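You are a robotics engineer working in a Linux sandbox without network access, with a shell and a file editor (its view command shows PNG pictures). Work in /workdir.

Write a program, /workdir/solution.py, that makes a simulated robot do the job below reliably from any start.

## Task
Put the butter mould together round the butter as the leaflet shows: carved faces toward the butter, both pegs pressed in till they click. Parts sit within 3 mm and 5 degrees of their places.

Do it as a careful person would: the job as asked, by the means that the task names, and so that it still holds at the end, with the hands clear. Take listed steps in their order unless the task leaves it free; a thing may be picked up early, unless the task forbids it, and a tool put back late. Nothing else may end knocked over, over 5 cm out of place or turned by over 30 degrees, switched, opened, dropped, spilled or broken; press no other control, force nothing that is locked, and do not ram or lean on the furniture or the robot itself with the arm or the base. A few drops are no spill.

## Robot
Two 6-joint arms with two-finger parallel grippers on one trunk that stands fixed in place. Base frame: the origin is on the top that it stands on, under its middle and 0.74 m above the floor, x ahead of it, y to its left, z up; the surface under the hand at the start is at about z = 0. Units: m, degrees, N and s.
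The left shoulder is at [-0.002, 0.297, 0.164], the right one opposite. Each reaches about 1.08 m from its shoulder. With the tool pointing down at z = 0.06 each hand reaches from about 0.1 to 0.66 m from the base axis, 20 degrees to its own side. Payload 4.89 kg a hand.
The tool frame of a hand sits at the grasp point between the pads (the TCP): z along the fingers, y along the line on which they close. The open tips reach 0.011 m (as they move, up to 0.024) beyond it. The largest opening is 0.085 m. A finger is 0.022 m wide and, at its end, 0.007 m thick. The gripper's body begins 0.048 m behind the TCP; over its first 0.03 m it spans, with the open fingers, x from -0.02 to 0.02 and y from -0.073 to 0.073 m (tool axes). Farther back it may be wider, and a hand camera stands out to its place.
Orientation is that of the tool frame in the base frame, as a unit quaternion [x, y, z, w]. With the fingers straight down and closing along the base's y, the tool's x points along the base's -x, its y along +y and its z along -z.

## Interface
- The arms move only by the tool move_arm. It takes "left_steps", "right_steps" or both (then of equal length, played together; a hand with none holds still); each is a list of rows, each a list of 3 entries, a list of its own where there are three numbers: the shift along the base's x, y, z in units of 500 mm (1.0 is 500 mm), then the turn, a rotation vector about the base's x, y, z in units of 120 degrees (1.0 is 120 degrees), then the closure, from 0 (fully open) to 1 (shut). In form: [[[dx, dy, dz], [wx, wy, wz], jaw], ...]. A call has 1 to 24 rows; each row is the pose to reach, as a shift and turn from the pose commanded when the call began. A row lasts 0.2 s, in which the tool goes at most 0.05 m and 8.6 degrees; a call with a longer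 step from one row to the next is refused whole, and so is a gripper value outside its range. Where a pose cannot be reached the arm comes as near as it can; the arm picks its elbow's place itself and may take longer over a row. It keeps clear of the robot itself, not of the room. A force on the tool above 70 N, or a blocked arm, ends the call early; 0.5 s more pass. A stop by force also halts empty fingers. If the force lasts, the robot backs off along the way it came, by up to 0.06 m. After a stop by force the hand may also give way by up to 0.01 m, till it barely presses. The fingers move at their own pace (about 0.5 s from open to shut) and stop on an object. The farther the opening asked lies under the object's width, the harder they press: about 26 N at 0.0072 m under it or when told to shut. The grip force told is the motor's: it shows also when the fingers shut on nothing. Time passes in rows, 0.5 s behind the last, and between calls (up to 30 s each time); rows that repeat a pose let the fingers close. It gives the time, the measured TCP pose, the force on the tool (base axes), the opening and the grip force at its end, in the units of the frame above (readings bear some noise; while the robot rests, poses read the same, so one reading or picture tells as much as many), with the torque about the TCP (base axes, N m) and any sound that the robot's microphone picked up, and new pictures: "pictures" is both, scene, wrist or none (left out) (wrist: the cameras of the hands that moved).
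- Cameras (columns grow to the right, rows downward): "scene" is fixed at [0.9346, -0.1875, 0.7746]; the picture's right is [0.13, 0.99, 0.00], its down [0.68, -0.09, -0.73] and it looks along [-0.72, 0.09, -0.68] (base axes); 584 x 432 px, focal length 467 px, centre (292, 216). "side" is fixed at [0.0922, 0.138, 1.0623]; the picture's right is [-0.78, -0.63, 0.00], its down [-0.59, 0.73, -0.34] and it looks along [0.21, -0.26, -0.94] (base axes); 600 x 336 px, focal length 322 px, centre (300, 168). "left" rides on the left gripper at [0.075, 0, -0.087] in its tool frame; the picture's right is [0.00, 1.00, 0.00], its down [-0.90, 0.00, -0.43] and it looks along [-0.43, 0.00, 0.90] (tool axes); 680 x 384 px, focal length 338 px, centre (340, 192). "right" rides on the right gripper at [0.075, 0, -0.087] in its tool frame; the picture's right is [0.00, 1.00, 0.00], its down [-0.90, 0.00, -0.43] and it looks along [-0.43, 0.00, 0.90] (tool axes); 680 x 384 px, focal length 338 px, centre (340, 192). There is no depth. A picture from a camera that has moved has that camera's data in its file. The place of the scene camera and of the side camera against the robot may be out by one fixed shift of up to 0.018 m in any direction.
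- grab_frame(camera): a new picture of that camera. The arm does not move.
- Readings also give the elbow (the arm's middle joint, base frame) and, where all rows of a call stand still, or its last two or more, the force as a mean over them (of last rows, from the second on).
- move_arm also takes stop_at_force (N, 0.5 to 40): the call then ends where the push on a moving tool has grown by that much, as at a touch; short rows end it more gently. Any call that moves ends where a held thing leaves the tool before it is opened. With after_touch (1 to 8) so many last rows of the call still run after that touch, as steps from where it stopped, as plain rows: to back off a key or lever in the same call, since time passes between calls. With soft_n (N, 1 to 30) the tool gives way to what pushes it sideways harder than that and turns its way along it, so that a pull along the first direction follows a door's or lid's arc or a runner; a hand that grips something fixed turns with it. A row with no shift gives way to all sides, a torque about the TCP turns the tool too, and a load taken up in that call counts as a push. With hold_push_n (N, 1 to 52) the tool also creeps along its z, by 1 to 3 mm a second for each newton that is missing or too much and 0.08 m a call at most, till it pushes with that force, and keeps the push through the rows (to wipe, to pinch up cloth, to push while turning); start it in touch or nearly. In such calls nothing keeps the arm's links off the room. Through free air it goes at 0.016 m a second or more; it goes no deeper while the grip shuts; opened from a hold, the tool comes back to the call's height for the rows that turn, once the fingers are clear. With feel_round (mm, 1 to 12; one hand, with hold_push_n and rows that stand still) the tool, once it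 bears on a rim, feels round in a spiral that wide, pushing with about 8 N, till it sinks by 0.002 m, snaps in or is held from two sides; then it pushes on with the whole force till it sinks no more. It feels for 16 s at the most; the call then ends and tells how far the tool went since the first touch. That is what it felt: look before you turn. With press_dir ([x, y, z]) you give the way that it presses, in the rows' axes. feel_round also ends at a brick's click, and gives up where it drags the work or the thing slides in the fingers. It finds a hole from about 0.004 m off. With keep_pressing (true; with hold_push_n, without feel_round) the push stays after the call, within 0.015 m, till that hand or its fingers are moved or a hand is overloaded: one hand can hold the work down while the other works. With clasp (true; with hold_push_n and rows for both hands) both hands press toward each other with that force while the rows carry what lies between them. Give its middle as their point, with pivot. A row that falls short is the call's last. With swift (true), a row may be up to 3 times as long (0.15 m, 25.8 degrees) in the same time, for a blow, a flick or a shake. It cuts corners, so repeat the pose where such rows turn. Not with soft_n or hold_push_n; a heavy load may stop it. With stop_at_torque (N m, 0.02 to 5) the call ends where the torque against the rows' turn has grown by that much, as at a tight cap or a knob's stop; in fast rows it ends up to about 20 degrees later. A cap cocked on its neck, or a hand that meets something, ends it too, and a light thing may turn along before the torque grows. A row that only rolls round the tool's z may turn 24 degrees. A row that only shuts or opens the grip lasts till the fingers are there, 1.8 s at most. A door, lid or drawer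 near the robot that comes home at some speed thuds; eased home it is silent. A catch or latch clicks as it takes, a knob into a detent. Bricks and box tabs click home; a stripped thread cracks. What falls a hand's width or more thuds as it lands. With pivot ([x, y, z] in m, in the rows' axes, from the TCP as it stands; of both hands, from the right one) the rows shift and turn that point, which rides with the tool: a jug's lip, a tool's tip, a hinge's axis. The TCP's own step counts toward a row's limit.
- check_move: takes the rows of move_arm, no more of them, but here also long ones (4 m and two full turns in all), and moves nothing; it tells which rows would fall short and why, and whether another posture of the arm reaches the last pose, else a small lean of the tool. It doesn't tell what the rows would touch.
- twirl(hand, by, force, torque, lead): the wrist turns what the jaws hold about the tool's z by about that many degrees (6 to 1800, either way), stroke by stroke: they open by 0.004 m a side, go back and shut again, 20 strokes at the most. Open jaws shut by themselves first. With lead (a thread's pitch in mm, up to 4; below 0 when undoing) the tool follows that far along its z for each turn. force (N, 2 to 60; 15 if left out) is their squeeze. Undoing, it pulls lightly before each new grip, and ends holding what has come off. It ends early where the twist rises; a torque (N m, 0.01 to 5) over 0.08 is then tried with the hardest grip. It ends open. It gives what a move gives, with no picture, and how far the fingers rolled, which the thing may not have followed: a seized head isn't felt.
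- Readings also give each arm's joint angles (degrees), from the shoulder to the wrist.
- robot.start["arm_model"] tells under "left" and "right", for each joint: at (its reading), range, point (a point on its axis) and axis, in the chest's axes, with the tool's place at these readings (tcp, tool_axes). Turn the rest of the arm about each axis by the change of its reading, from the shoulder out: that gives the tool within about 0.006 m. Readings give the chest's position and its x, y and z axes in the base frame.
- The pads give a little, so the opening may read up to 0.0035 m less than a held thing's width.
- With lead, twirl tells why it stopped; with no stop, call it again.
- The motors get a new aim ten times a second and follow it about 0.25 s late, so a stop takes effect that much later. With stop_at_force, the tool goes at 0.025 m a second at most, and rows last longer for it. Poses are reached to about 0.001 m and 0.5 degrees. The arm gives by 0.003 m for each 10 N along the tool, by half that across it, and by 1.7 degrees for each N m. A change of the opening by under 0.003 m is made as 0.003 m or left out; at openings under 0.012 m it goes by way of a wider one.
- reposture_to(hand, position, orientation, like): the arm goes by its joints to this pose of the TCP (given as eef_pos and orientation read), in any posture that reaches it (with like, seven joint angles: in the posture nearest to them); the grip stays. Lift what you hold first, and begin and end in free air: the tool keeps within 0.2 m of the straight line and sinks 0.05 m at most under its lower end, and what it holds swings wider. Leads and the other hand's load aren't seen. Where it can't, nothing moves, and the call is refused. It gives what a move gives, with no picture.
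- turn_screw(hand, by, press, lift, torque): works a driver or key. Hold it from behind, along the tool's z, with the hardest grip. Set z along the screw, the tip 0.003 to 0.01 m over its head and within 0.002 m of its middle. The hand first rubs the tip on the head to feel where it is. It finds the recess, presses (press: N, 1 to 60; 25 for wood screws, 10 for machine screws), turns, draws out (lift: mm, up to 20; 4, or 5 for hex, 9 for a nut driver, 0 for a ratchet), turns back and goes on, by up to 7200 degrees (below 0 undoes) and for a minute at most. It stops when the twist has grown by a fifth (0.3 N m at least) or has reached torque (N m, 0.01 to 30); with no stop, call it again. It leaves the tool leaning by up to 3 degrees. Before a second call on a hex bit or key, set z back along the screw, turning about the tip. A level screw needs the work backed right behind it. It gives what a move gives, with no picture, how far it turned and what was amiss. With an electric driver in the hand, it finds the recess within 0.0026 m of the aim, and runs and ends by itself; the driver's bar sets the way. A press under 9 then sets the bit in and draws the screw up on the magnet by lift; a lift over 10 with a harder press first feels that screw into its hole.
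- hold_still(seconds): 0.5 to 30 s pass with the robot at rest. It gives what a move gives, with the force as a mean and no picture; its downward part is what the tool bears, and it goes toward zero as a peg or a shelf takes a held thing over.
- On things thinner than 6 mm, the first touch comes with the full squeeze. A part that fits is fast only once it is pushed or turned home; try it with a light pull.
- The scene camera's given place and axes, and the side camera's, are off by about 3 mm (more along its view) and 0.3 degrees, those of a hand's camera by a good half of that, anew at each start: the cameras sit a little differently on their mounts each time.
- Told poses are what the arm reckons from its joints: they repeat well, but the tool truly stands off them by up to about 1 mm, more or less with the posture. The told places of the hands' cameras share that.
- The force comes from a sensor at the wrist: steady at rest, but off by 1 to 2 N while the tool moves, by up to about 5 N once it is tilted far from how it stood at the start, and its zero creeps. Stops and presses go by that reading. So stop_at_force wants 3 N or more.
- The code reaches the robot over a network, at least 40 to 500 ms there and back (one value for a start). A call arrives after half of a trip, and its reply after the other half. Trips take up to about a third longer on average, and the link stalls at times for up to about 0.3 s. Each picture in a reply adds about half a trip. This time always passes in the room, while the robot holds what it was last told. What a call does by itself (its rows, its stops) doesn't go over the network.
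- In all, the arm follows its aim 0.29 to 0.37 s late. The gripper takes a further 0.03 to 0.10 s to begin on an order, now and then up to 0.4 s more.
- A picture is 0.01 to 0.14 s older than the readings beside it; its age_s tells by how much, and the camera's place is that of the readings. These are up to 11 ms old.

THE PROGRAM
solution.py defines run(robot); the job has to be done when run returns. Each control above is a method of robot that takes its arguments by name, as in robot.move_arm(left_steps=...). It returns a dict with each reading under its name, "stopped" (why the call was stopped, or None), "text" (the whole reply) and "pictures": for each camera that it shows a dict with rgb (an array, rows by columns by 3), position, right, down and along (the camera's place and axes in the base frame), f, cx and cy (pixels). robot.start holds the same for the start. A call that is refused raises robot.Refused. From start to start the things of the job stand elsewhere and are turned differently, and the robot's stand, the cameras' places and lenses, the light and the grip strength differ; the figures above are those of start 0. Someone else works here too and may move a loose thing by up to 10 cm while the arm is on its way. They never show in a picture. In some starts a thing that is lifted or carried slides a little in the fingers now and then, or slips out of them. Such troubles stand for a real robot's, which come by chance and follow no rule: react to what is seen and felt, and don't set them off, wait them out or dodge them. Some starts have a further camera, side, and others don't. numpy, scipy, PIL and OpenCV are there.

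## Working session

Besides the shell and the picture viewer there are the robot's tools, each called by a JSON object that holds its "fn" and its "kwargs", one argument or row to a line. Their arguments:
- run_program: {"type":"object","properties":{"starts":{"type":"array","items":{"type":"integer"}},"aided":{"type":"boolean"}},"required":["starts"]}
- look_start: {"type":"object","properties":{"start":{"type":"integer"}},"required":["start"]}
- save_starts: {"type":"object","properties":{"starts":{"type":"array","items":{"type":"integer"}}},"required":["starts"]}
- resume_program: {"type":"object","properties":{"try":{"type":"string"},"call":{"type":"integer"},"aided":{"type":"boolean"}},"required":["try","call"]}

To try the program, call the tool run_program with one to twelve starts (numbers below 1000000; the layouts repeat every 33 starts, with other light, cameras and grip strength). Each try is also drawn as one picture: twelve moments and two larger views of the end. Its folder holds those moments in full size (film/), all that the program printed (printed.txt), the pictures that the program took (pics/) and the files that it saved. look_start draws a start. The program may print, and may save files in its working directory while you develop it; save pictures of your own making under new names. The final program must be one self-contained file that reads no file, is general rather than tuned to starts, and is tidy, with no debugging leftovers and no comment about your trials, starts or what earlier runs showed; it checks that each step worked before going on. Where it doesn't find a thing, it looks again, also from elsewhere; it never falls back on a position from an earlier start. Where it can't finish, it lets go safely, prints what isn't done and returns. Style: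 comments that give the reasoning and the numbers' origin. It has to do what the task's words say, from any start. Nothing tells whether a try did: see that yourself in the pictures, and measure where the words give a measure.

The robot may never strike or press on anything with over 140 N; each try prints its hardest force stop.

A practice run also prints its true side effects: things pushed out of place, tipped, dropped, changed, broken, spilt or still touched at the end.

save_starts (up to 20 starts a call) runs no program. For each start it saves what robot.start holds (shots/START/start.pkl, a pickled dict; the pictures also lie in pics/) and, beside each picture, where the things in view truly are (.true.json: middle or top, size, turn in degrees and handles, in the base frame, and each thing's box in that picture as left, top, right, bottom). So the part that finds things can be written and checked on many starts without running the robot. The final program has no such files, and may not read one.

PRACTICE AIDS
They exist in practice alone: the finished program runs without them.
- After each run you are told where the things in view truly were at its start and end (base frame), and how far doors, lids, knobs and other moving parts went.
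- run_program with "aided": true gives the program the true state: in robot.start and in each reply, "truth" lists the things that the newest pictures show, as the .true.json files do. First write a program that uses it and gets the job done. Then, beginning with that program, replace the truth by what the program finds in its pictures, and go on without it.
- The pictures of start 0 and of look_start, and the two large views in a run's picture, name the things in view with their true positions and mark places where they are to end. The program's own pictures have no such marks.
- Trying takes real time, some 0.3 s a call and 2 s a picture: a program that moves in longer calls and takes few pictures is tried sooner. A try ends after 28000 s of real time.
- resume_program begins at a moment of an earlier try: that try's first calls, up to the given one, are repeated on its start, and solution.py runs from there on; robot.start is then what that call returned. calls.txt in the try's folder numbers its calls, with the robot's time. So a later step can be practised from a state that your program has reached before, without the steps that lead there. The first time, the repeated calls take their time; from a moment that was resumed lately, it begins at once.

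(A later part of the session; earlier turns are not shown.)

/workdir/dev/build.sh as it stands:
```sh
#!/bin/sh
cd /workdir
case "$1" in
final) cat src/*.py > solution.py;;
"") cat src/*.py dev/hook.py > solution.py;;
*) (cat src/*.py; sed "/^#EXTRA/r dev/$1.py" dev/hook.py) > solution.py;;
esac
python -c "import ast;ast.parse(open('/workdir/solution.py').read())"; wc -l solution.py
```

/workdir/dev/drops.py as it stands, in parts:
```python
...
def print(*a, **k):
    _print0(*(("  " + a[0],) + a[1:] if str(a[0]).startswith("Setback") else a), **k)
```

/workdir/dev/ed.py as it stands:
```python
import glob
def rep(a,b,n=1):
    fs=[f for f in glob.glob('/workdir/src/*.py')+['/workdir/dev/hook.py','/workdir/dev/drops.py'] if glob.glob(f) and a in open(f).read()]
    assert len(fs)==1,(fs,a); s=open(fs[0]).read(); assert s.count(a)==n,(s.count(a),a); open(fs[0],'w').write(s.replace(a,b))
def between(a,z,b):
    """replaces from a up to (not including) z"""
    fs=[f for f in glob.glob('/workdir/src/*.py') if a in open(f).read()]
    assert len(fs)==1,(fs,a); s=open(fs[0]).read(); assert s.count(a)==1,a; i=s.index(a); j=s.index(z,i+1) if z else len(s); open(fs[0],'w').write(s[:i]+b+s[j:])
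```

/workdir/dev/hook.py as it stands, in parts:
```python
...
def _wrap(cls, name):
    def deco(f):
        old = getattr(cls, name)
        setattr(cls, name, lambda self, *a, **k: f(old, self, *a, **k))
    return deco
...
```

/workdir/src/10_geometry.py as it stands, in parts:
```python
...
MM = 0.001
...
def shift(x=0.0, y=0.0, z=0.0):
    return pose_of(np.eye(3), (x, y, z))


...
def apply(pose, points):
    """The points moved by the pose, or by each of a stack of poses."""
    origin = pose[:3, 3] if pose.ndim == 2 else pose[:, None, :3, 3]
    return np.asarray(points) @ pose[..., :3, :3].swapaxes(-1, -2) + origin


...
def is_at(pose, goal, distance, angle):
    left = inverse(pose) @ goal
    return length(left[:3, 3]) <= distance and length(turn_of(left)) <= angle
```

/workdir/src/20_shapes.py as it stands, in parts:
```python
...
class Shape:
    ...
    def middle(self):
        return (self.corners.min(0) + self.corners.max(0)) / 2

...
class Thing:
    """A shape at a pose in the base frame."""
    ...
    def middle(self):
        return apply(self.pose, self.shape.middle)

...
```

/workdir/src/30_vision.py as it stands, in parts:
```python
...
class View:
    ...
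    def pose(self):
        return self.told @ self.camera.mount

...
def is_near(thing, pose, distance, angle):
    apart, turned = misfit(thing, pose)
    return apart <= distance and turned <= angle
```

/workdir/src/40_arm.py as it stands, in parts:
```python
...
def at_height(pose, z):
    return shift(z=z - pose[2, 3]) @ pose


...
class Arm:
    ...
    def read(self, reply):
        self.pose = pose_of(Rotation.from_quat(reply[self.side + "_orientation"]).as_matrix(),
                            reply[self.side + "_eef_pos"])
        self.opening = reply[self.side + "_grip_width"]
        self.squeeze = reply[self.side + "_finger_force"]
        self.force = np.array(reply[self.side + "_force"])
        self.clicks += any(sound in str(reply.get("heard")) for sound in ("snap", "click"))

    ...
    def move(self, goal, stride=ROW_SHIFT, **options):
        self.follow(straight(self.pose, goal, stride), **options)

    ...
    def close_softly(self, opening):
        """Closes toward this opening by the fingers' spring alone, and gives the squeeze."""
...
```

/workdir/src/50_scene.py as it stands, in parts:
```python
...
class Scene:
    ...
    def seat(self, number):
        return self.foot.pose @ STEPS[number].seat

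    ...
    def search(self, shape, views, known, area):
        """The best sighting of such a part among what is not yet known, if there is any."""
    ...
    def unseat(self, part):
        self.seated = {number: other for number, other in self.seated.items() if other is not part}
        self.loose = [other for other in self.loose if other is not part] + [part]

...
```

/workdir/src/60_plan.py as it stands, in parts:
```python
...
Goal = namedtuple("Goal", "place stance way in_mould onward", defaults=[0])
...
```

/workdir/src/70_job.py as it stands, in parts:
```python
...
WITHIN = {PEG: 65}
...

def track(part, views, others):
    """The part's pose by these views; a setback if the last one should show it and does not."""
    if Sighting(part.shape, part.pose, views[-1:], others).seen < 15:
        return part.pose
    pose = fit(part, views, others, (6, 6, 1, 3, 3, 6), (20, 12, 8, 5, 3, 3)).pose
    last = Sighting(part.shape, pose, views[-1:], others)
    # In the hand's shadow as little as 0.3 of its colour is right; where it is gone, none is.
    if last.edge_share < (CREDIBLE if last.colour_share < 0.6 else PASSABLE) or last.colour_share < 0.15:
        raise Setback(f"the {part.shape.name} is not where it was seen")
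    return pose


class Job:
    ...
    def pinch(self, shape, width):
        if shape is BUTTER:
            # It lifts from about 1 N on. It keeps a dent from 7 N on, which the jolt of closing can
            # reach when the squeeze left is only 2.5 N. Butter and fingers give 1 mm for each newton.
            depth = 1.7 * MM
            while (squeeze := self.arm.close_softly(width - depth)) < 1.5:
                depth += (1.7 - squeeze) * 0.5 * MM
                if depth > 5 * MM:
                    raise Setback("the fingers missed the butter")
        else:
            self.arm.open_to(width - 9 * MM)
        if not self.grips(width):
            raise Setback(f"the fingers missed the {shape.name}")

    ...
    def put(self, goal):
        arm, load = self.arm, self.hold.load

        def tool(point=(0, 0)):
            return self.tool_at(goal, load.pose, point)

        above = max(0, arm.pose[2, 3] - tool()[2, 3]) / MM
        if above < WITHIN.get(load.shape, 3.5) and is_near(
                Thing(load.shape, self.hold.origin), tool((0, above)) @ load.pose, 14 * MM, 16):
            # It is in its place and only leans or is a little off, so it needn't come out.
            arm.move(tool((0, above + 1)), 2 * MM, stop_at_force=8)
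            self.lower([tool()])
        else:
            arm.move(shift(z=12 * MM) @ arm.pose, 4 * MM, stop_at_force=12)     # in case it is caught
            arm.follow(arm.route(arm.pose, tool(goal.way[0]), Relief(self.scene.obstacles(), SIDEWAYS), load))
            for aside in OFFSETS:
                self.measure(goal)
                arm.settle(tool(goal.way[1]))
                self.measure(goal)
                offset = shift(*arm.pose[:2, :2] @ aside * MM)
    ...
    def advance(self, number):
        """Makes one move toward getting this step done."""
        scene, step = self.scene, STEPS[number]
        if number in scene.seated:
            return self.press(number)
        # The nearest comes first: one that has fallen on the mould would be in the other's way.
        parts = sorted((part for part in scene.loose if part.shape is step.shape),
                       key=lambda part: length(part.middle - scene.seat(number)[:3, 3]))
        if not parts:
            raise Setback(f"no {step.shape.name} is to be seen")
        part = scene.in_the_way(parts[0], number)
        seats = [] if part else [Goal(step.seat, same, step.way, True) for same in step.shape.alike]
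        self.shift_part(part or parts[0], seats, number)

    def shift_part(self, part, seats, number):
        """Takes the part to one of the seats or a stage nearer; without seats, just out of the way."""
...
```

```bash
cd /workdir; python - <<'E'
import glob,re
for f in sorted(glob.glob('/workdir/runs/037*/log.txt')):
    L=open(f).read().split('\n')
    for i,l in enumerate(L):
        if 'PLAN' in l and ' butter ' in l and 'NOPLAN' not in l:
            F=[];M=[];o=[]
            for m in L[i+1:]:
                if 'PLAN' in m or 'state' in m: break
                if 'soft' in m: F.append(m.split('F')[-1])
                if 'measure' in m: M.append(re.sub(r' +',' ',m.split('moved')[1]))
                if 'lowered' in m: o.append(m.split()[1])
                if 'Setback' in m: o.append(m[24:])
            print(f.split('/')[-2][9:], re.search(r'w\d+',l)[0], re.search(r'lean \S+',l)[0][5:], len(F), F[-1:], *M[-1:], *o)
E
grep -n -B12 -A14 "has left the hand" runs/037_start19/log.txt | cut -c1-170; grep -n -B8 "fell short" runs/037_start19/log.txt | cut -c1-200
```

```text
123 w52 15>15 2 ['1.5']  [-0.3 0.2 0.4] [-0. 0.1 0.2] 0.2
123 w52 0>0 1 ['1.7']  [-0.3 0.4 -0. ] [-0.2 -0.2 -0.6] 0.3
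123 w52 0>0 1 ['1.8']  [ 0.3 -0.1 -0.2] [-0. 0.9 -0.2] 0.5
123 w52 0>0 2 ['1.9']  [ 0.2 -0.1 -0.1] [-0.1 -0.2 -0.1] 0.2
123 w52 0>0 3 ['1.7']  [ 0.1 -0.2 -0.2] [ 0. 0.6 -0.1] 0.6
123 w52 0>0 2 ['1.6']  [ 0. -0.2 -0. ] [-0.1 0. -0.1] 0.3
123 w52 0>0 2 ['1.8']  [-0.1 0.2 -0.6] [-0. 0.8 -0.2] 0.3
19 w72 24>30 1 ['1.6']  [-0.2 0.8 -3.7] [ 5.1 -0.3 0.1]  the butter has left the hand
19 w52 0>0 3 ['2.0']  the arm fell short 0.0
19 w52 0>0 1 ['1.7'] 0.3
19 w52 0>0 2 ['1.6']  [ 0. -0.3 -0.1] [-0.1 0.2 0.4] -0.1
19 w52 0>0 1 ['1.6']  [-0. 0.1 0.1] [-0.1 -0. -0.2] 0.3
19 w52 0>0 2 ['1.7']  [-0.2 0.1 -0. ] [0.1 0. 0.2] 0.1
19 w52 0>0 2 ['1.9']  [ 0.1 -0.4 -0.6] [-0. 0.7 0.2] 0.1
19 w52 0>0 2 ['1.7']  [ 0.2 -0.1 -0.3] [-0. -0.1 0.6] 0.1
19 w52 0>0 1 ['1.9']  [ 0.1 0.3 -0.1] [ 0. 0.6 -0.1] 0.5
21 w52 0>0 1 ['2.2']  [ 0.5 -0.1 0.2] [ 0. -0.2 0.2] 1.0
21 w52 0>0 1 ['1.9']  [ 0.1 -0.2 -0.7] [-0.1 -0.1 0.5] -0.0
21 w52 0>0 1 ['1.8']  [-0.2 -0. 0.2] [-0.1 0.1 0.7] 0.3
21 w52 0>0 1 ['1.9']  [ 0.2 -0.1 0.7] [-0. -0.9 0.1] 0.4
21 w52 0>0 1 ['2.0']  [ 0.6 0.1 -0.1] [-0. 0.1 0.1] 0.5
21 w52 0>0 1 ['1.9']  [ 0.3 -0. 0.7] [0.1 0.2 0.6] 0.1
21 w52 0>0 1 ['1.9']  [-0.1 -0.1 -0.7] [0.1 0. 0.2] 0.4
28 w52 13>0 1 ['2.1']  [ 0. -0.2 -0.1] [-0.1 0.2 -0.7] 0.4
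28 w52 0>0 1 ['1.7']  [ 0. -0.3 0.1] [ 0.2 -0.1 -0.5] 0.3
28 w52 0>0 1 ['2.3']  [ 0.3 0. -0.5] [0.1 0.1 0.1] 0.3
28 w52 0>0 2 ['2.2']  [ 0.1 -0.4 0.6] [-0.1 -0.2 -0.5] 0.5
28 w52 0>0 1 ['1.9']  [ 0.1 -0.1 -0.1] [-0. -0.3 -0.5] 0.5
28 w52 0>0 2 ['1.8']  [0.1 0.3 0.2] [ 0.2 0. -0. ] 0.2
28 w52 0>0 2 ['1.8']  [-0.2 -0.4 0. ] [ 0. -0.1 -0.4] 0.2
30 w52 13>0 1 ['2.1']  [-0. 0.1 0. ] [ 0. -0.1 -0.1] 0.7
30 w52 0>0 1 ['1.7']  [ 0.3 -0.4 -0.8] [-0.1 -0.1 0.5] -0.2
30 w52 0>0 2 ['2.4']  [ 0.2 -0.7 0.1] [-0.1 0.1 0.6] 0.2
30 w52 0>0 1 ['2.0']  [-0.4 -0.1 -0.4] [-0. 0.1 0.6] 0.0
30 w52 0>0 1 ['2.1']  [-0. -0.3 0.3] [-0.1 0.1 0.4] 0.7
30 w52 0>0 1 ['1.8']  [-0.2 -0.1 -0.6] [-0.1 0.2 0.4] 0.3
30 w52 0>0 1 ['1.9']  [ 0.3 0.1 -0.4] [-0. 0.2 0.6] 0.6
7 w72 15>15 1 ['2.2']  [-0. 0.4 0.2] [-0. 0.1 -0. ] 0.7
7 w52 0>0 1 ['2.2']  [ 0. -0.3 0.2] [ 0. 0.2 -0.7] 0.3
7 w52 0>0 1 ['2.0']  [-0.4 -0.1 0.3] [-0.2 0.1 -0.4] 0.4
7 w52 0>0 1 ['1.9']  [ 0. -0.5 -0.2] [-0.1 0. -0.6] 0.2
7 w52 0>0 1 ['1.9']  [-0.2 -0.2 0.4] [-0. -0. -0.2] 0.8
7 w52 0>0 1 ['2.0']  [-0. -0.1 0.1] [ 0.1 0.1 -0.7] 0.7
7 w52 1>0 1 ['1.6']  [ 0.3 0.1 -0.6] [ 0. -0.1 -0.8] 0.4
16-       confirm rosette block v15-16 e0.93 c0.98 n93 moved [ 0.1 -0.3 -0.1] [ 0.2 -0.  -0. ]
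17-  PLAN s2 butter left cost 9.3 w72/85 tip [ 0.   2.  29.5] lean 24>30  seat cpu1 t 141.2
18-       track butter v17-17 e0.91 c1.00 n62 moved [-0.7  0.3 -1. ] [ 1.2 -0.5  0.4]
19-       track butter v17-18 e0.93 c1.00 n124 moved [ 0.2 -0.3  0.4] [-0.1 -0.  -0. ]
20-       track butter v19-19 e0.86 c1.00 n58 moved [-0.1  0.1  0.2] [-0.2  0.1 -0.5]
21-       grip 76.9 -> 77.3 F0.1 [ 0.1 -0.6  1.5]
22-       grip 73.6 -> 74.4 F0.0 [ 0.2 -0.3  1. ]
23-       soft 70.3 -> 70.8 F1.6
24-       align foot v20-20 e0.66 c0.88 n168 moved [ 0.1  0.1 -0.5] [-0. -0. -0.]
25-       measure butter v20-20 e0.52 c1.00 n49 moved [ -0.    1.9 -14.2] [ 3.1 -0.3 -0.1]
26-       align foot v21-21 e0.62 c0.88 n164 moved [ 0.4 -0.2 -0.5] [-0. -0.  0.]
27-       measure butter v21-21 e0.88 c1.00 n53 moved [-0.2  0.8 -3.7] [ 5.1 -0.3  0.1]
28:Setback with the butter: the butter has left the hand
29-       grip 78.0 -> 78.5 F0.0 [-1.  -1.   0.1]
30-   state 3 t 184.8 shot 22
31-       align foot v22-25 e0.65 c0.46 n1462 moved [-0.1  0.1 -0.5] [-0. -0. -0.]
32-       confirm rosette block v22-25 e0.36 c0.22 n193 moved [ 0.4 -0.4 -0. ] [-1.1  0.5  0.1]
33-       search butter v22-25 e0.91 c1.00 n252 moved [-0.  0.  0.] [0. 0. 0.]
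34-   found butter [ 347.5 -135.    76.7] up [ 0.  0. 10.] yaw 90 q0.91 cpu2
35-       search rosette block v22-25 e0.85 c0.84 n138 moved [-0. -0.  0.] [0. 0. 0.]
36-   found rosette block [ 349.8 -135.5   40.8] up [ 0.5  0.1 10. ] yaw 90 q0.85 cpu2
37-  PLAN s4 butter right cost 3.0 w52/70 tip [ 0.  0. 18.] lean 0>0  seat cpu1 t 228.5
38-       track butter v26-26 e0.90 c1.00 n63 moved [0.7 0.9 0.6] [-0.2 -2.1  0.2]
39-       track butter v26-27 e0.91 c1.00 n125 moved [-0.4  0.2 -0.2] [ 0.3  1.7 -0. ]
40-       track butter v28-28 e0.88 c0.98 n62 moved [ 0.3 -0.1 -0.6] [0.1 1.8 0. ]
41-       grip 56.9 -> 57.1 F0.1 [ 0.4 -0.4  0.1]
42-       grip 53.6 -> 54.0 F0.1 [ 0.2 -0.7  0.6]
42-       grip 53.6 -> 54.0 F0.1 [ 0.2 -0.7  0.6]
43-       soft 50.3 -> 51.6 F0.6
44-       grip 56.4 -> 56.4 F0.0 [-0.1 -0.2  0.2]
45-       grip 53.1 -> 53.5 F0.1 [ 0.  -0.3  0.5]
46-       soft 49.8 -> 50.9 F1.3
47-       grip 56.2 -> 55.9 F0.1 [ 0.1 -0.5  0.3]
48-       grip 52.9 -> 52.8 F0.0 [ 0.  -0.6  0.5]
49-       soft 49.6 -> 50.9 F2.0
50:Setback with the butter: the arm fell short
```

```bash
cd /workdir; grep -n "def is_at" -A5 src/10_geometry.py; grep -n "alike\|Shape(\"" src/20_shapes.py; sed -n '/^class Planner/,/def slides/p' src/60_plan.py; sed -n '50,56p' runs/037_start19/log.txt | cut -c1-150; awk '$2>236 && $2<290' runs/037_start19/calls.txt | tail -32 | tr '\n' ';'
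```

```text
74:def is_at(pose, goal, distance, angle):
75-    left = inverse(pose) @ goal
76-    return length(left[:3, 3]) <= distance and length(turn_of(left)) <= angle
77-
24:    def __init__(self, name, alike=()):
26:        self.alike = [np.eye(4), *alike]    # the turns that leave it as it was
162:    foot = Shape("foot", [HALF_TURN])
173:    block = Shape("rosette block", [HALF_TURN])
182:    butter = Shape("butter", [HALF_TURN, over, over @ HALF_TURN])
196:    rails = Shape("rails")
204:    hoop = Shape("hoop", [HALF_TURN, over, over @ HALF_TURN])
215:    peg = Shape("peg", [turn(z=angle) for angle in range(30, 360, 30)])
222:    cup = Shape("cup")
228:    plunger = Shape("plunger", [HALF_TURN])
237:    board = Shape("board", [HALF_TURN])
243:    top = Shape("top")
269:    fingers, pad, tip = Shape("hand"), opening / 2 / MM, tip_reach(opening) / MM
292:    wrist = Shape("wrist")
class Planner:
    """Weighs the ways of moving one part among the other things, by the models alone."""

    def __init__(self, scene, arms, part, seats, whim):
        self.scene, self.arms, self.part, self.shape, self.whim = scene, arms, part, part.shape, whim
        self.obstacles, self.spots = scene.obstacles(part), scene.free_spots(part)
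        self.relief = Relief(self.obstacles, -3 * MM)
        self.useful = seats         # the goals known to get the part on; none if any will do

    def rough_costs(self, arm, tools, width):
        costs = arm.strain(tools)
        possible = np.isfinite(costs)
        buried = self.relief.depth(apply(tools[possible], make_hand(width).corners)) > -0.3 * MM
        costs[possible] += np.where(buried, np.inf, 0)
        return costs

    def squeeze_in(self, arm, pose, path, width, opening):
        """The cost of the tightest place as the hand comes to the part at pose, or leaves it."""
        room = gap(arm.body(pose @ path[-1], width), self.obstacles)
        for back in (0, 15 * MM, 45 * MM):
            if room > 0.3 * MM:
                hand = arm.body(pose @ path[0] @ shift(z=-back), opening)
                room = min(room, gap(hand, self.obstacles), 10 * gap(hand, [Thing(self.shape, pose)]))
        return 0.25 * max(0, 6 - room / MM) if room > 0.3 * MM else np.inf

    def moves(self, arm, pose, goals, count):
        """Up to count good and different moves from pose to any of the goals."""
        ends = [self.scene.foot.pose @ goal.place @ goal.stance for goal in goals]
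        choices = []
        for kind, (width, openings, grips, paths, costs, sides) in enumerate(families(self.shape)):
            # The whim grows from move to move, so that the same one isn't tried again and again.
            costs = costs + self.whim * self.scene.random.random(720)[sides]
            costs += self.rough_costs(arm, pose @ paths[:, 0], openings[-1])
            if paths.shape[1] > 1:
                costs += scoop_costs(pose @ paths, at_top=sides[0] == 180)
            usable = np.flatnonzero(np.isfinite(costs))
            for end, end_pose in enumerate(ends):
                # A scooped part may sit 10 mm from where it was meant to, too vaguely for the mould.
                if len(usable) and not (paths.shape[1] > 1 and goals[end].in_mould):
                    totals = self.rough_costs(arm, end_pose @ grips[usable], width)
                    totals += costs[usable] + goals[end].onward
                    choices += [(cost, kind, k, end) for cost, k in zip(totals, usable) if cost < np.inf]

        # The exact test for room is slow. It is made for the cheapest 150 grips at most, and a
        # direction is given up after 2 good moves or 12 bad ones.
        found, ways_in, tried = [], {}, Counter()
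        for cost, kind, k, end in sorted(choices):
            width, openings, grips, paths, _, sides = families(self.shape)[kind]
            if len(found) == count or len(ways_in) > 150:
                break
            if tried[kind, sides[k]] >= 12 or tried[kind, sides[k], end]:
                continue
            if (kind, k) not in ways_in:
                ways_in[kind, k] = min(
                    (self.squeeze_in(arm, pose, paths[k], width, opening) + 0.4 * rank, opening)
                    for rank, opening in enumerate(openings))
            way_in, opening = ways_in[kind, k]
            if way_in < np.inf:
                cost += way_in + self.squeeze_in(arm, ends[end], [grips[k]], width, width + RELEASE)
                tried[kind, sides[k]] += 6 if cost < np.inf else 1
                if cost < np.inf:
                    tried[kind, sides[k], end] = 1
                    found.append(Move(cost, arm, grips[k], paths[k], width, opening, goals[end]))
        return found

    def onward(self, pose):
        """The cost of getting the part from pose to its seat; inf if no way is known."""
        return min((move.cost for arm in self.arms for move in self.moves(arm, pose, self.useful, 1)),
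                   default=np.inf)

    def rests(self, stances, only_aside):
        """The goals in these stances on free spots of the board, other than where the part lies."""
        goals = []
        for stance in (turn(*vector) for vector in stances):
            corners = apply(stance, self.shape.corners)
            stance = shift(*-apply(stance, self.shape.middle)[:2], -corners[:, 2].min()) @ stance
            for spot, yaw in itertools.product(self.spots, range(0, 360, 45)):
                place = shift(*spot) @ turn(z=yaw)
                if (gap([Thing(self.shape, place @ stance)], self.obstacles[:-2]) > 10 * MM
                        and not is_at(self.part.pose, place @ stance, 40 * MM, 20)):
                    goals.append(Goal(inverse(self.scene.foot.pose) @ place, stance, [(0, 25), (0, 8)],
                                      False, 0 if only_aside else self.onward(place @ stance)))
        return [goal for goal in goals if goal.onward < np.inf]

    def stages(self):
        """Lists of goals, best first: the seat, then rests from which a new grip gets the part on."""
        only_aside = not self.useful
        yield self.useful
        for stances in STANCES[self.shape]:
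            goals = self.rests(stances, only_aside)
            self.useful = self.useful + goals
            yield goals

    def slides(self):
Setback with the butter: the arm fell short
     lowered 0.0 [-0.2 -0.2 -1. ] 
       grip 58.0 -> 58.3 F0.0 [ 0.1 -0.1 -0.2]
   state 5 t 306.6 shot 29
       align foot v29-32 e0.81 c0.80 n1053 moved [-0.1 -0.9 -0.1] [-0. -0.  0.]
       confirm butter v29-32 e0.94 c1.00 n248 moved [ 0.5  0.8 -0.2] [-0.5  0.8 -0.2]
       confirm rosette block v29-32 e0.89 c0.84 n86 moved [ 0.2 -0.7 -0. ] [-1.4  0.2 -0.4]
118 239.5 s move_arm;119 239.6 s grab_frame;120 240.7 s move_arm;121 241.6 s move_arm;122 242.6 s move_arm;123 246.1 s move_arm;124 246.2 s grab_frame;125 247.6 s move_arm;126 248.8 s move_arm;127 250.1 s move_arm;128 251.1 s move_arm;129 252.0 s move_arm;130 252.9 s move_arm;131 253.9 s move_arm;132 255.2 s move_arm;133 256.3 s move_arm;134 257.7 s move_arm;135 258.6 s move_arm;136 259.5 s move_arm;137 260.5 s move_arm;138 261.4 s move_arm;139 262.5 s move_arm;140 263.7 s move_arm;141 265.0 s move_arm;142 265.9 s move_arm;143 266.9 s move_arm;144 267.8 s move_arm;145 268.7 s move_arm;146 274.3 s move_arm;147 279.8 s move_arm;148 285.3 s move_arm;149 289.5 s move_arm;
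```

```bash
cd /workdir; python - <<'E'
import sys; sys.path.insert(0,'/workdir/dev')
from ed import *
rep('''        above = max(0, arm.pose[2, 3] - tool()[2, 3]) / MM
        if above < WITHIN.get(load.shape, 3.5) and is_near(
                Thing(load.shape, self.hold.origin), tool((0, above)) @ load.pose, 14 * MM, 16):
            # It is in its place and only leans or is a little off, so it needn't come out.
            arm.move(tool((0, above + 1)), 2 * MM, stop_at_force=8)
''','''        if nearly_in(Thing(load.shape, self.hold.origin), tool() @ load.pose):
            height = max(arm.pose[2, 3], tool()[2, 3]) + 1 * MM
            arm.move(at_height(tool(), height), 2 * MM, stop_at_force=8)
''')
rep('''def track(part, views, others):''','''def nearly_in(part, pose):
    """Whether the part only leans or is a little off this pose, so that it needn't come out."""
    above = max(0, part.middle[2] - apply(pose, part.shape.middle)[2])
    return (above < WITHIN.get(part.shape, 3.5) * MM and is_at(part.pose, pose, np.inf, 23)
            and is_near(part, shift(z=above) @ pose, 14 * MM, 16))


def track(part, views, others):''')
rep('''        seats = [] if part else [Goal(step.seat, same, step.way, True) for same in step.shape.alike]
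        self.shift_part(part or parts[0], seats, number)
''','''        if part:
            return self.shift_part(part, [], number)
        turns = [same for same in step.shape.alike if nearly_in(parts[0], scene.seat(number) @ same)]
        seats = [Goal(step.seat, same, step.way, True) for same in turns or step.shape.alike]
        return self.shift_part(parts[0], seats, number)
''')
between('''            # It lifts from about 1 N on.''','''                if depth > 5 * MM:''','''            # It creeps in the fingers below about 1.4 N. It keeps a dent from 7 N on, which the jolt
            # of closing can reach when the squeeze left is only 2.5 N. At 1.7 N the fingers give by
            # 0.7 mm and the butter by 2.2 % of its width.
            depth = 0.7 * MM + 0.022 * width
            while (squeeze := self.arm.close_softly(width - depth)) < 1.6:
                depth += (1.8 - squeeze) * 0.4 * MM
''')
E
grep -n "def advance" -A22 src/70_job.py; grep -n "def put(" -A14 src/70_job.py; grep -n "^def sample" src/*.py
grep -l "" runs/02[2-6]*/log.txt | xargs grep -h "found wide\|found narrow" | awk '{print}' | grep -E "up \[ *-?[0-9.]+ +-?[12]\.[0-9] +9\.[5-9]" | head
```

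```text
346:    def advance(self, number):
347-        """Makes one move toward getting this step done."""
348-        scene, step = self.scene, STEPS[number]
349-        if number in scene.seated:
350-            return self.press(number)
351-        # The nearest comes first: one that has fallen on the mould would be in the other's way.
352-        parts = sorted((part for part in scene.loose if part.shape is step.shape),
353-                       key=lambda part: length(part.middle - scene.seat(number)[:3, 3]))
354-        if not parts:
355-            raise Setback(f"no {step.shape.name} is to be seen")
356-        part = scene.in_the_way(parts[0], number)
357-        if part:
358-            return self.shift_part(part, [], number)
359-        turns = [same for same in step.shape.alike if nearly_in(parts[0], scene.seat(number) @ same)]
360-        seats = [Goal(step.seat, same, step.way, True) for same in turns or step.shape.alike]
361-        return self.shift_part(parts[0], seats, number)
362-
363-    def shift_part(self, part, seats, number):
364-        """Takes the part to one of the seats or a stage nearer; without seats, just out of the way."""
365-        scene, self.unchecked = self.scene, part.middle
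366-        scene.unseat(part)
367-        planner = Planner(scene, self.arms, part, seats, 0.7 * self.moves[number])
368-        # After two failed grips in a row, a part that lies flat is given a new position first.
258:    def put(self, goal):
259-        arm, load = self.arm, self.hold.load
260-
261-        def tool(point=(0, 0)):
262-            return self.tool_at(goal, load.pose, point)
263-
264-        if nearly_in(Thing(load.shape, self.hold.origin), tool() @ load.pose):
265-            height = max(arm.pose[2, 3], tool()[2, 3]) + 1 * MM
266-            arm.move(at_height(tool(), height), 2 * MM, stop_at_force=8)
267-            self.lower([tool()])
268-        else:
269-            arm.move(shift(z=12 * MM) @ arm.pose, 4 * MM, stop_at_force=12)     # in case it is caught
270-            arm.follow(arm.route(arm.pose, tool(goal.way[0]), Relief(self.scene.obstacles(), SIDEWAYS), load))
271-            for aside in OFFSETS:
272-                self.measure(goal)
src/30_vision.py:27:def sample(image, pixels):
   found wide side [ 306.4 -135.6   72.3] up [-0.  -2.6  9.6] yaw 90 q0.80 cpu4
   found wide side [456.1  56.   56.3] up [ 0.  -2.2  9.7] yaw -90 q0.93 cpu4
   found narrow side [ 456.6 -303.7   56.5] up [-0.  -2.2  9.8] yaw -90 q0.90 cpu3
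   found wide side [371.2 122.   56.2] up [-0.  -2.2  9.8] yaw -90 q0.89 cpu4
   found narrow side [349.6 -83.8  74.2] up [ 0.1 -1.2  9.9] yaw 0 q0.78 cpu7
   found narrow side [349.5 -83.7  74.3] up [ 0.1 -1.2  9.9] yaw 0 q0.78 cpu7
   found wide side [456.3  50.7  56.2] up [ 0.  -2.2  9.8] yaw -90 q0.91 cpu4
   found wide side [ 395.2 -136.1   73.8] up [-0.  -2.7  9.6] yaw -90 q0.86 cpu6
   found narrow side [349.2 -91.6  72.8] up [-0.1  1.1  9.9] yaw 1 q0.72 cpu6
   found wide side [ 301.3 -135.1   79.7] up [-0.  -2.9  9.6] yaw 90 q0.43 cpu6
```

```bash
cd /workdir; cat > dev/again.py <<'E'
_AGAIN = {0, 1, 2, 3, 4, 5, 6, 7, 9}
@_wrap(Job, "take_stock")
def _(old, self, after):
    old(self, after)
    for k in sorted(_AGAIN & set(self.scene.seated))[:1]:
        _AGAIN.remove(k)
        if k not in self.clicked:
            self.scene.unseat(self.scene.seated[k]); print("  AGAIN", k)
E
dev/build.sh again
```

```text
2114 solution.py
```

{"fn": "run_program", "kwargs": {
  "starts": [19,123,85],
  "aided": true
}}

```text
start 19: the program ran to its end; ended at 1289 s after 723 calls; force stops 0; side effects: none; picture: runs/038_start19/film.png
truly, at the start (base frame, m): carved rosette block middle [0.26, -0.291, 0.027], turned 107.0 degrees; cold butter pat middle [0.15, -0.311, 0.033], turned 144.0 degrees; wide mould side middle [0.448, 0.065, 0.057], turned -90.0 degrees; wide mould side middle [0.363, 0.125, 0.057], turned -90.0 degrees; narrow mould side middle [0.448, -0.315, 0.057], turned -90.0 degrees; narrow mould side middle [0.448, -0.415, 0.057], turned -90.0 degrees; mould hoop middle [0.182, 0.084, 0.02], turned -124.0 degrees; butter plunger middle [0.148, -0.074, 0.041], turned 166.0 degrees; locking peg middle [0.34, -0.315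, 0.064], turned -90.0 degrees; locking peg middle [0.34, -0.415, 0.064], turned -90.0 degrees; butter mould leaflet middle [0.611, 0.081, 0.133], turned -86.0 degrees; yellow t-shirt middle [0.608, -0.295, 0.032], its own corners (two of the hem, then the upper outer ends) [[0.547, -0.298, 0.002], [0.601, -0.292, 0.001], [0.642, -0.396, 0.001], [0.558, -0.217, 0.001]], the middle of its top edge [0.691, -0.304, 0.003], 19% lying open; folded green t-shirt middle [0.595, -0.62, 0.031], turned 91.0 degrees; folded blue t-shirt middle [0.585, -0.624, 0.01], turned 89.0 degrees; butter mould foot middle [0.35, -0.135, 0.027], turned -90.0 degrees
truly, at the end (base frame, m): carved rosette block middle [0.35, -0.135, 0.039], turned 90.0 degrees; cold butter pat middle [0.35, -0.136, 0.077], turned -90.0 degrees; wide mould side middle [0.386, -0.134, 0.075], turned -90.0 degrees; wide mould side middle [0.314, -0.135, 0.075], turned 90.0 degrees; narrow mould side middle [0.35, -0.089, 0.075], turned 0.0 degrees; narrow mould side middle [0.351, -0.181, 0.075], turned 180.0 degrees; mould hoop middle [0.351, -0.135, 0.098], turned -90.0 degrees; butter plunger middle [0.351, -0.134, 0.131], turned 90.0 degrees; locking peg middle [0.35, -0.213, 0.076], turned -100.0 degrees; locking peg middle [0.35, -0.057, 0.076], turned -42.0 degrees; folded green t-shirt middle [0.595, -0.62, 0.031], turned 91.0 degrees; folded blue t-shirt middle [0.585, -0.624, 0.01], turned 89.0 degrees
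wide side: stopped in row 8 (left hand): the held thing left the tool; the commanded pose 
The mould is put together.

start 123: the program ran to its end; ended at 1138 s after 655 calls; force stops 0; side effects: none; picture: runs/038_start123/film.png
truly, at the start (base frame, m): carved rosette block middle [0.186, -0.207, 0.027], turned 147.0 degrees; cold butter pat middle [0.174, -0.308, 0.035], turned 36.0 degrees; wide mould side middle [0.448, 0.065, 0.057], turned -90.0 degrees; wide mould side middle [0.363, 0.125, 0.057], turned -90.0 degrees; narrow mould side middle [0.448, -0.315, 0.057], turned -90.0 degrees; narrow mould side middle [0.448, -0.415, 0.057], turned -90.0 degrees; mould hoop middle [0.207, 0.099, 0.02], turned 3.0 degrees; butter plunger middle [0.192, -0.069, 0.044], turned 2.0 degrees; locking peg middle [0.34, -0.315, 0.064], turned -90.0 degrees; locking peg middle [0.34, -0.415, 0.064], turned -90.0 degrees; butter mould leaflet middle [0.618, 0.064, 0.133], turned -92.0 degrees; folded green t-shirt middle [0.595, -0.62, 0.031], turned 91.0 degrees; yellow t-shirt middle [0.608, -0.295, 0.032], its own corners (two of the hem, then the upper outer ends) [[0.547, -0.298, 0.002], [0.601, -0.292, 0.001], [0.642, -0.396, 0.001], [0.558, -0.217, 0.001]], the middle of its top edge [0.691, -0.304, 0.003], 19% lying open; folded blue t-shirt middle [0.585, -0.624, 0.01], turned 89.0 degrees; butter mould foot middle [0.35, -0.135, 0.027], turned -90.0 degrees; blue dairy board middle [0.32, -0.135, 0.018], turned -90.0 degrees
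truly, at the end (base frame, m): carved rosette block middle [0.35, -0.135, 0.039], turned 90.0 degrees; cold butter pat middle [0.349, -0.135, 0.077], turned 90.0 degrees; wide mould side middle [0.386, -0.135, 0.075], turned -90.0 degrees; wide mould side middle [0.313, -0.135, 0.075], turned 90.0 degrees; narrow mould side middle [0.35, -0.089, 0.075], turned 0.0 degrees; narrow mould side middle [0.351, -0.182, 0.075], turned -180.0 degrees; mould hoop middle [0.35, -0.135, 0.098], turned -90.0 degrees; butter plunger middle [0.349, -0.135, 0.131], turned 90.0 degrees; locking peg middle [0.35, -0.213, 0.076], turned -74.0 degrees; locking peg middle [0.35, -0.057, 0.076], turned -36.0 degrees; folded green t-shirt middle [0.595, -0.62, 0.031], turned 91.0 degrees; folded blue t-shirt middle [0.585, -0.624, 0.01], turned 89.0 degrees
The mould is put together.

start 85: the program ran to its end; ended at 1190 s after 663 calls; force stops 0; side effects: none; picture: runs/038_start85/film.png
truly, at the start (base frame, m): carved rosette block middle [0.26, -0.291, 0.027], turned 107.0 degrees; cold butter pat middle [0.15, -0.311, 0.033], turned 144.0 degrees; wide mould side middle [0.448, 0.065, 0.057], turned -90.0 degrees; wide mould side middle [0.363, 0.125, 0.057], turned -90.0 degrees; narrow mould side middle [0.448, -0.315, 0.057], turned -90.0 degrees; narrow mould side middle [0.448, -0.415, 0.057], turned -90.0 degrees; mould hoop middle [0.182, 0.084, 0.02], turned -124.0 degrees; butter plunger middle [0.148, -0.074, 0.041], turned 166.0 degrees; locking peg middle [0.34, -0.315, 0.064], turned -90.0 degrees; locking peg middle [0.34, -0.415, 0.064], turned -90.0 degrees; butter mould leaflet middle [0.611, 0.081, 0.133], turned -86.0 degrees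; butter mould foot middle [0.35, -0.135, 0.027], turned -90.0 degrees; blue dairy board middle [0.32, -0.135, 0.018], turned -90.0 degrees; folded green t-shirt middle [0.595, -0.62, 0.031], turned 91.0 degrees; folded blue t-shirt middle [0.585, -0.624, 0.01], turned 89.0 degrees; yellow t-shirt middle [0.608, -0.295, 0.032], its own corners (two of the hem, then the upper outer ends) [[0.547, -0.298, 0.002], [0.601, -0.293, 0.001], [0.642, -0.396, 0.001], [0.558, -0.217, 0.001]], the middle of its top edge [0.691, -0.304, 0.003], 19% lying open
truly, at the end (base frame, m): carved rosette block middle [0.35, -0.135, 0.039], turned 90.0 degrees; wide mould side middle [0.387, -0.135, 0.075], turned -90.0 degrees; wide mould side middle [0.314, -0.135, 0.075], turned 90.0 degrees; narrow mould side middle [0.351, -0.089, 0.075], turned 0.0 degrees; narrow mould side middle [0.351, -0.181, 0.075], turned -180.0 degrees; mould hoop middle [0.35, -0.135, 0.098], turned -90.0 degrees; butter plunger middle [0.351, -0.134, 0.131], turned 90.0 degrees; locking peg middle [0.35, -0.213, 0.076], turned -65.0 degrees; locking peg middle [0.35, -0.057, 0.076], turned -45.0 degrees; folded green t-shirt middle [0.595, -0.62, 0.031], turned 91.0 degrees; folded blue t-shirt middle [0.585, -0.624, 0.01], turned 89.0 degrees
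The mould is put together.
```

```bash
cd /workdir
python - <<'E'
import glob,re
for f in sorted(glob.glob('/workdir/runs/038*/log.txt')):
    L=open(f).read().split('\n'); row=[]
    for i,l in enumerate(L):
        if 'PLAN' in l and 'NOPLAN' not in l:
            F=[];M=[];o=[]
            for m in L[i+1:]:
                if 'PLAN' in m or 'state' in m: break
                if 'measure' in m: M.append(re.sub(r' +',' ',m.split('moved')[1]))
                if 'lowered' in m: o.append(m.split()[1])
            row.append(f"{'*'*('AGAIN' in L[i-1])}{l.split()[2][:4]}:m{len(M)}/{','.join(o)}")
            if ' butter ' in l and M: print('   ',l[:80],M)
    print(f.split('/')[-2],*row)
E
dev/build.sh final; cp solution.py dev/final_v3.py; awk 'length>110' solution.py | wc -l; python -m pyflakes solution.py 2>&1 | head
```

```text
      PLAN s4 butter left cost 4.8 w52/70 tip [ 1.3  0.  21.2] lean 15>15  seat cpu1 [' [ 0.1 -0.2 -1.5] [-0.1 -0.6 0.3]', ' [ 0.3 0.1 -0.2] [-0. -0.7 0.2]']
038_start123 rose:m2/0.3 *rose:m0/0.3 butt:m2/0.3 *butt:m0/0.6 wide:m2/0.4 *wide:m0/1.1 wide:m2/0.3 *wide:m0/0.9 narr:m2/0.5 *narr:m0/0.1 narr:m2/0.4 *narr:m0/0.2 hoop:m2/-1.0 *hoop:m0/-1.2 peg:m2/0.3 *peg:m0/0.3 peg:m2/1.4 plun:m2/0.4 *plun:m0/0.4
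      PLAN s4 butter left cost 9.4 w72/85 tip [ 0.   2.  29.5] lean 25>30  seat cpu1 [' [-0. -0.4 0.5] [ 0.2 0. -0. ]', ' [0.1 0. 0.1] [0. 0.1 0. ]']
2000 solution.py
0
python3.13: No module named pyflakesTraceback (most recent call last):
  File "<stdin>", line 9, in <module>
IndexError: list index out of range
```

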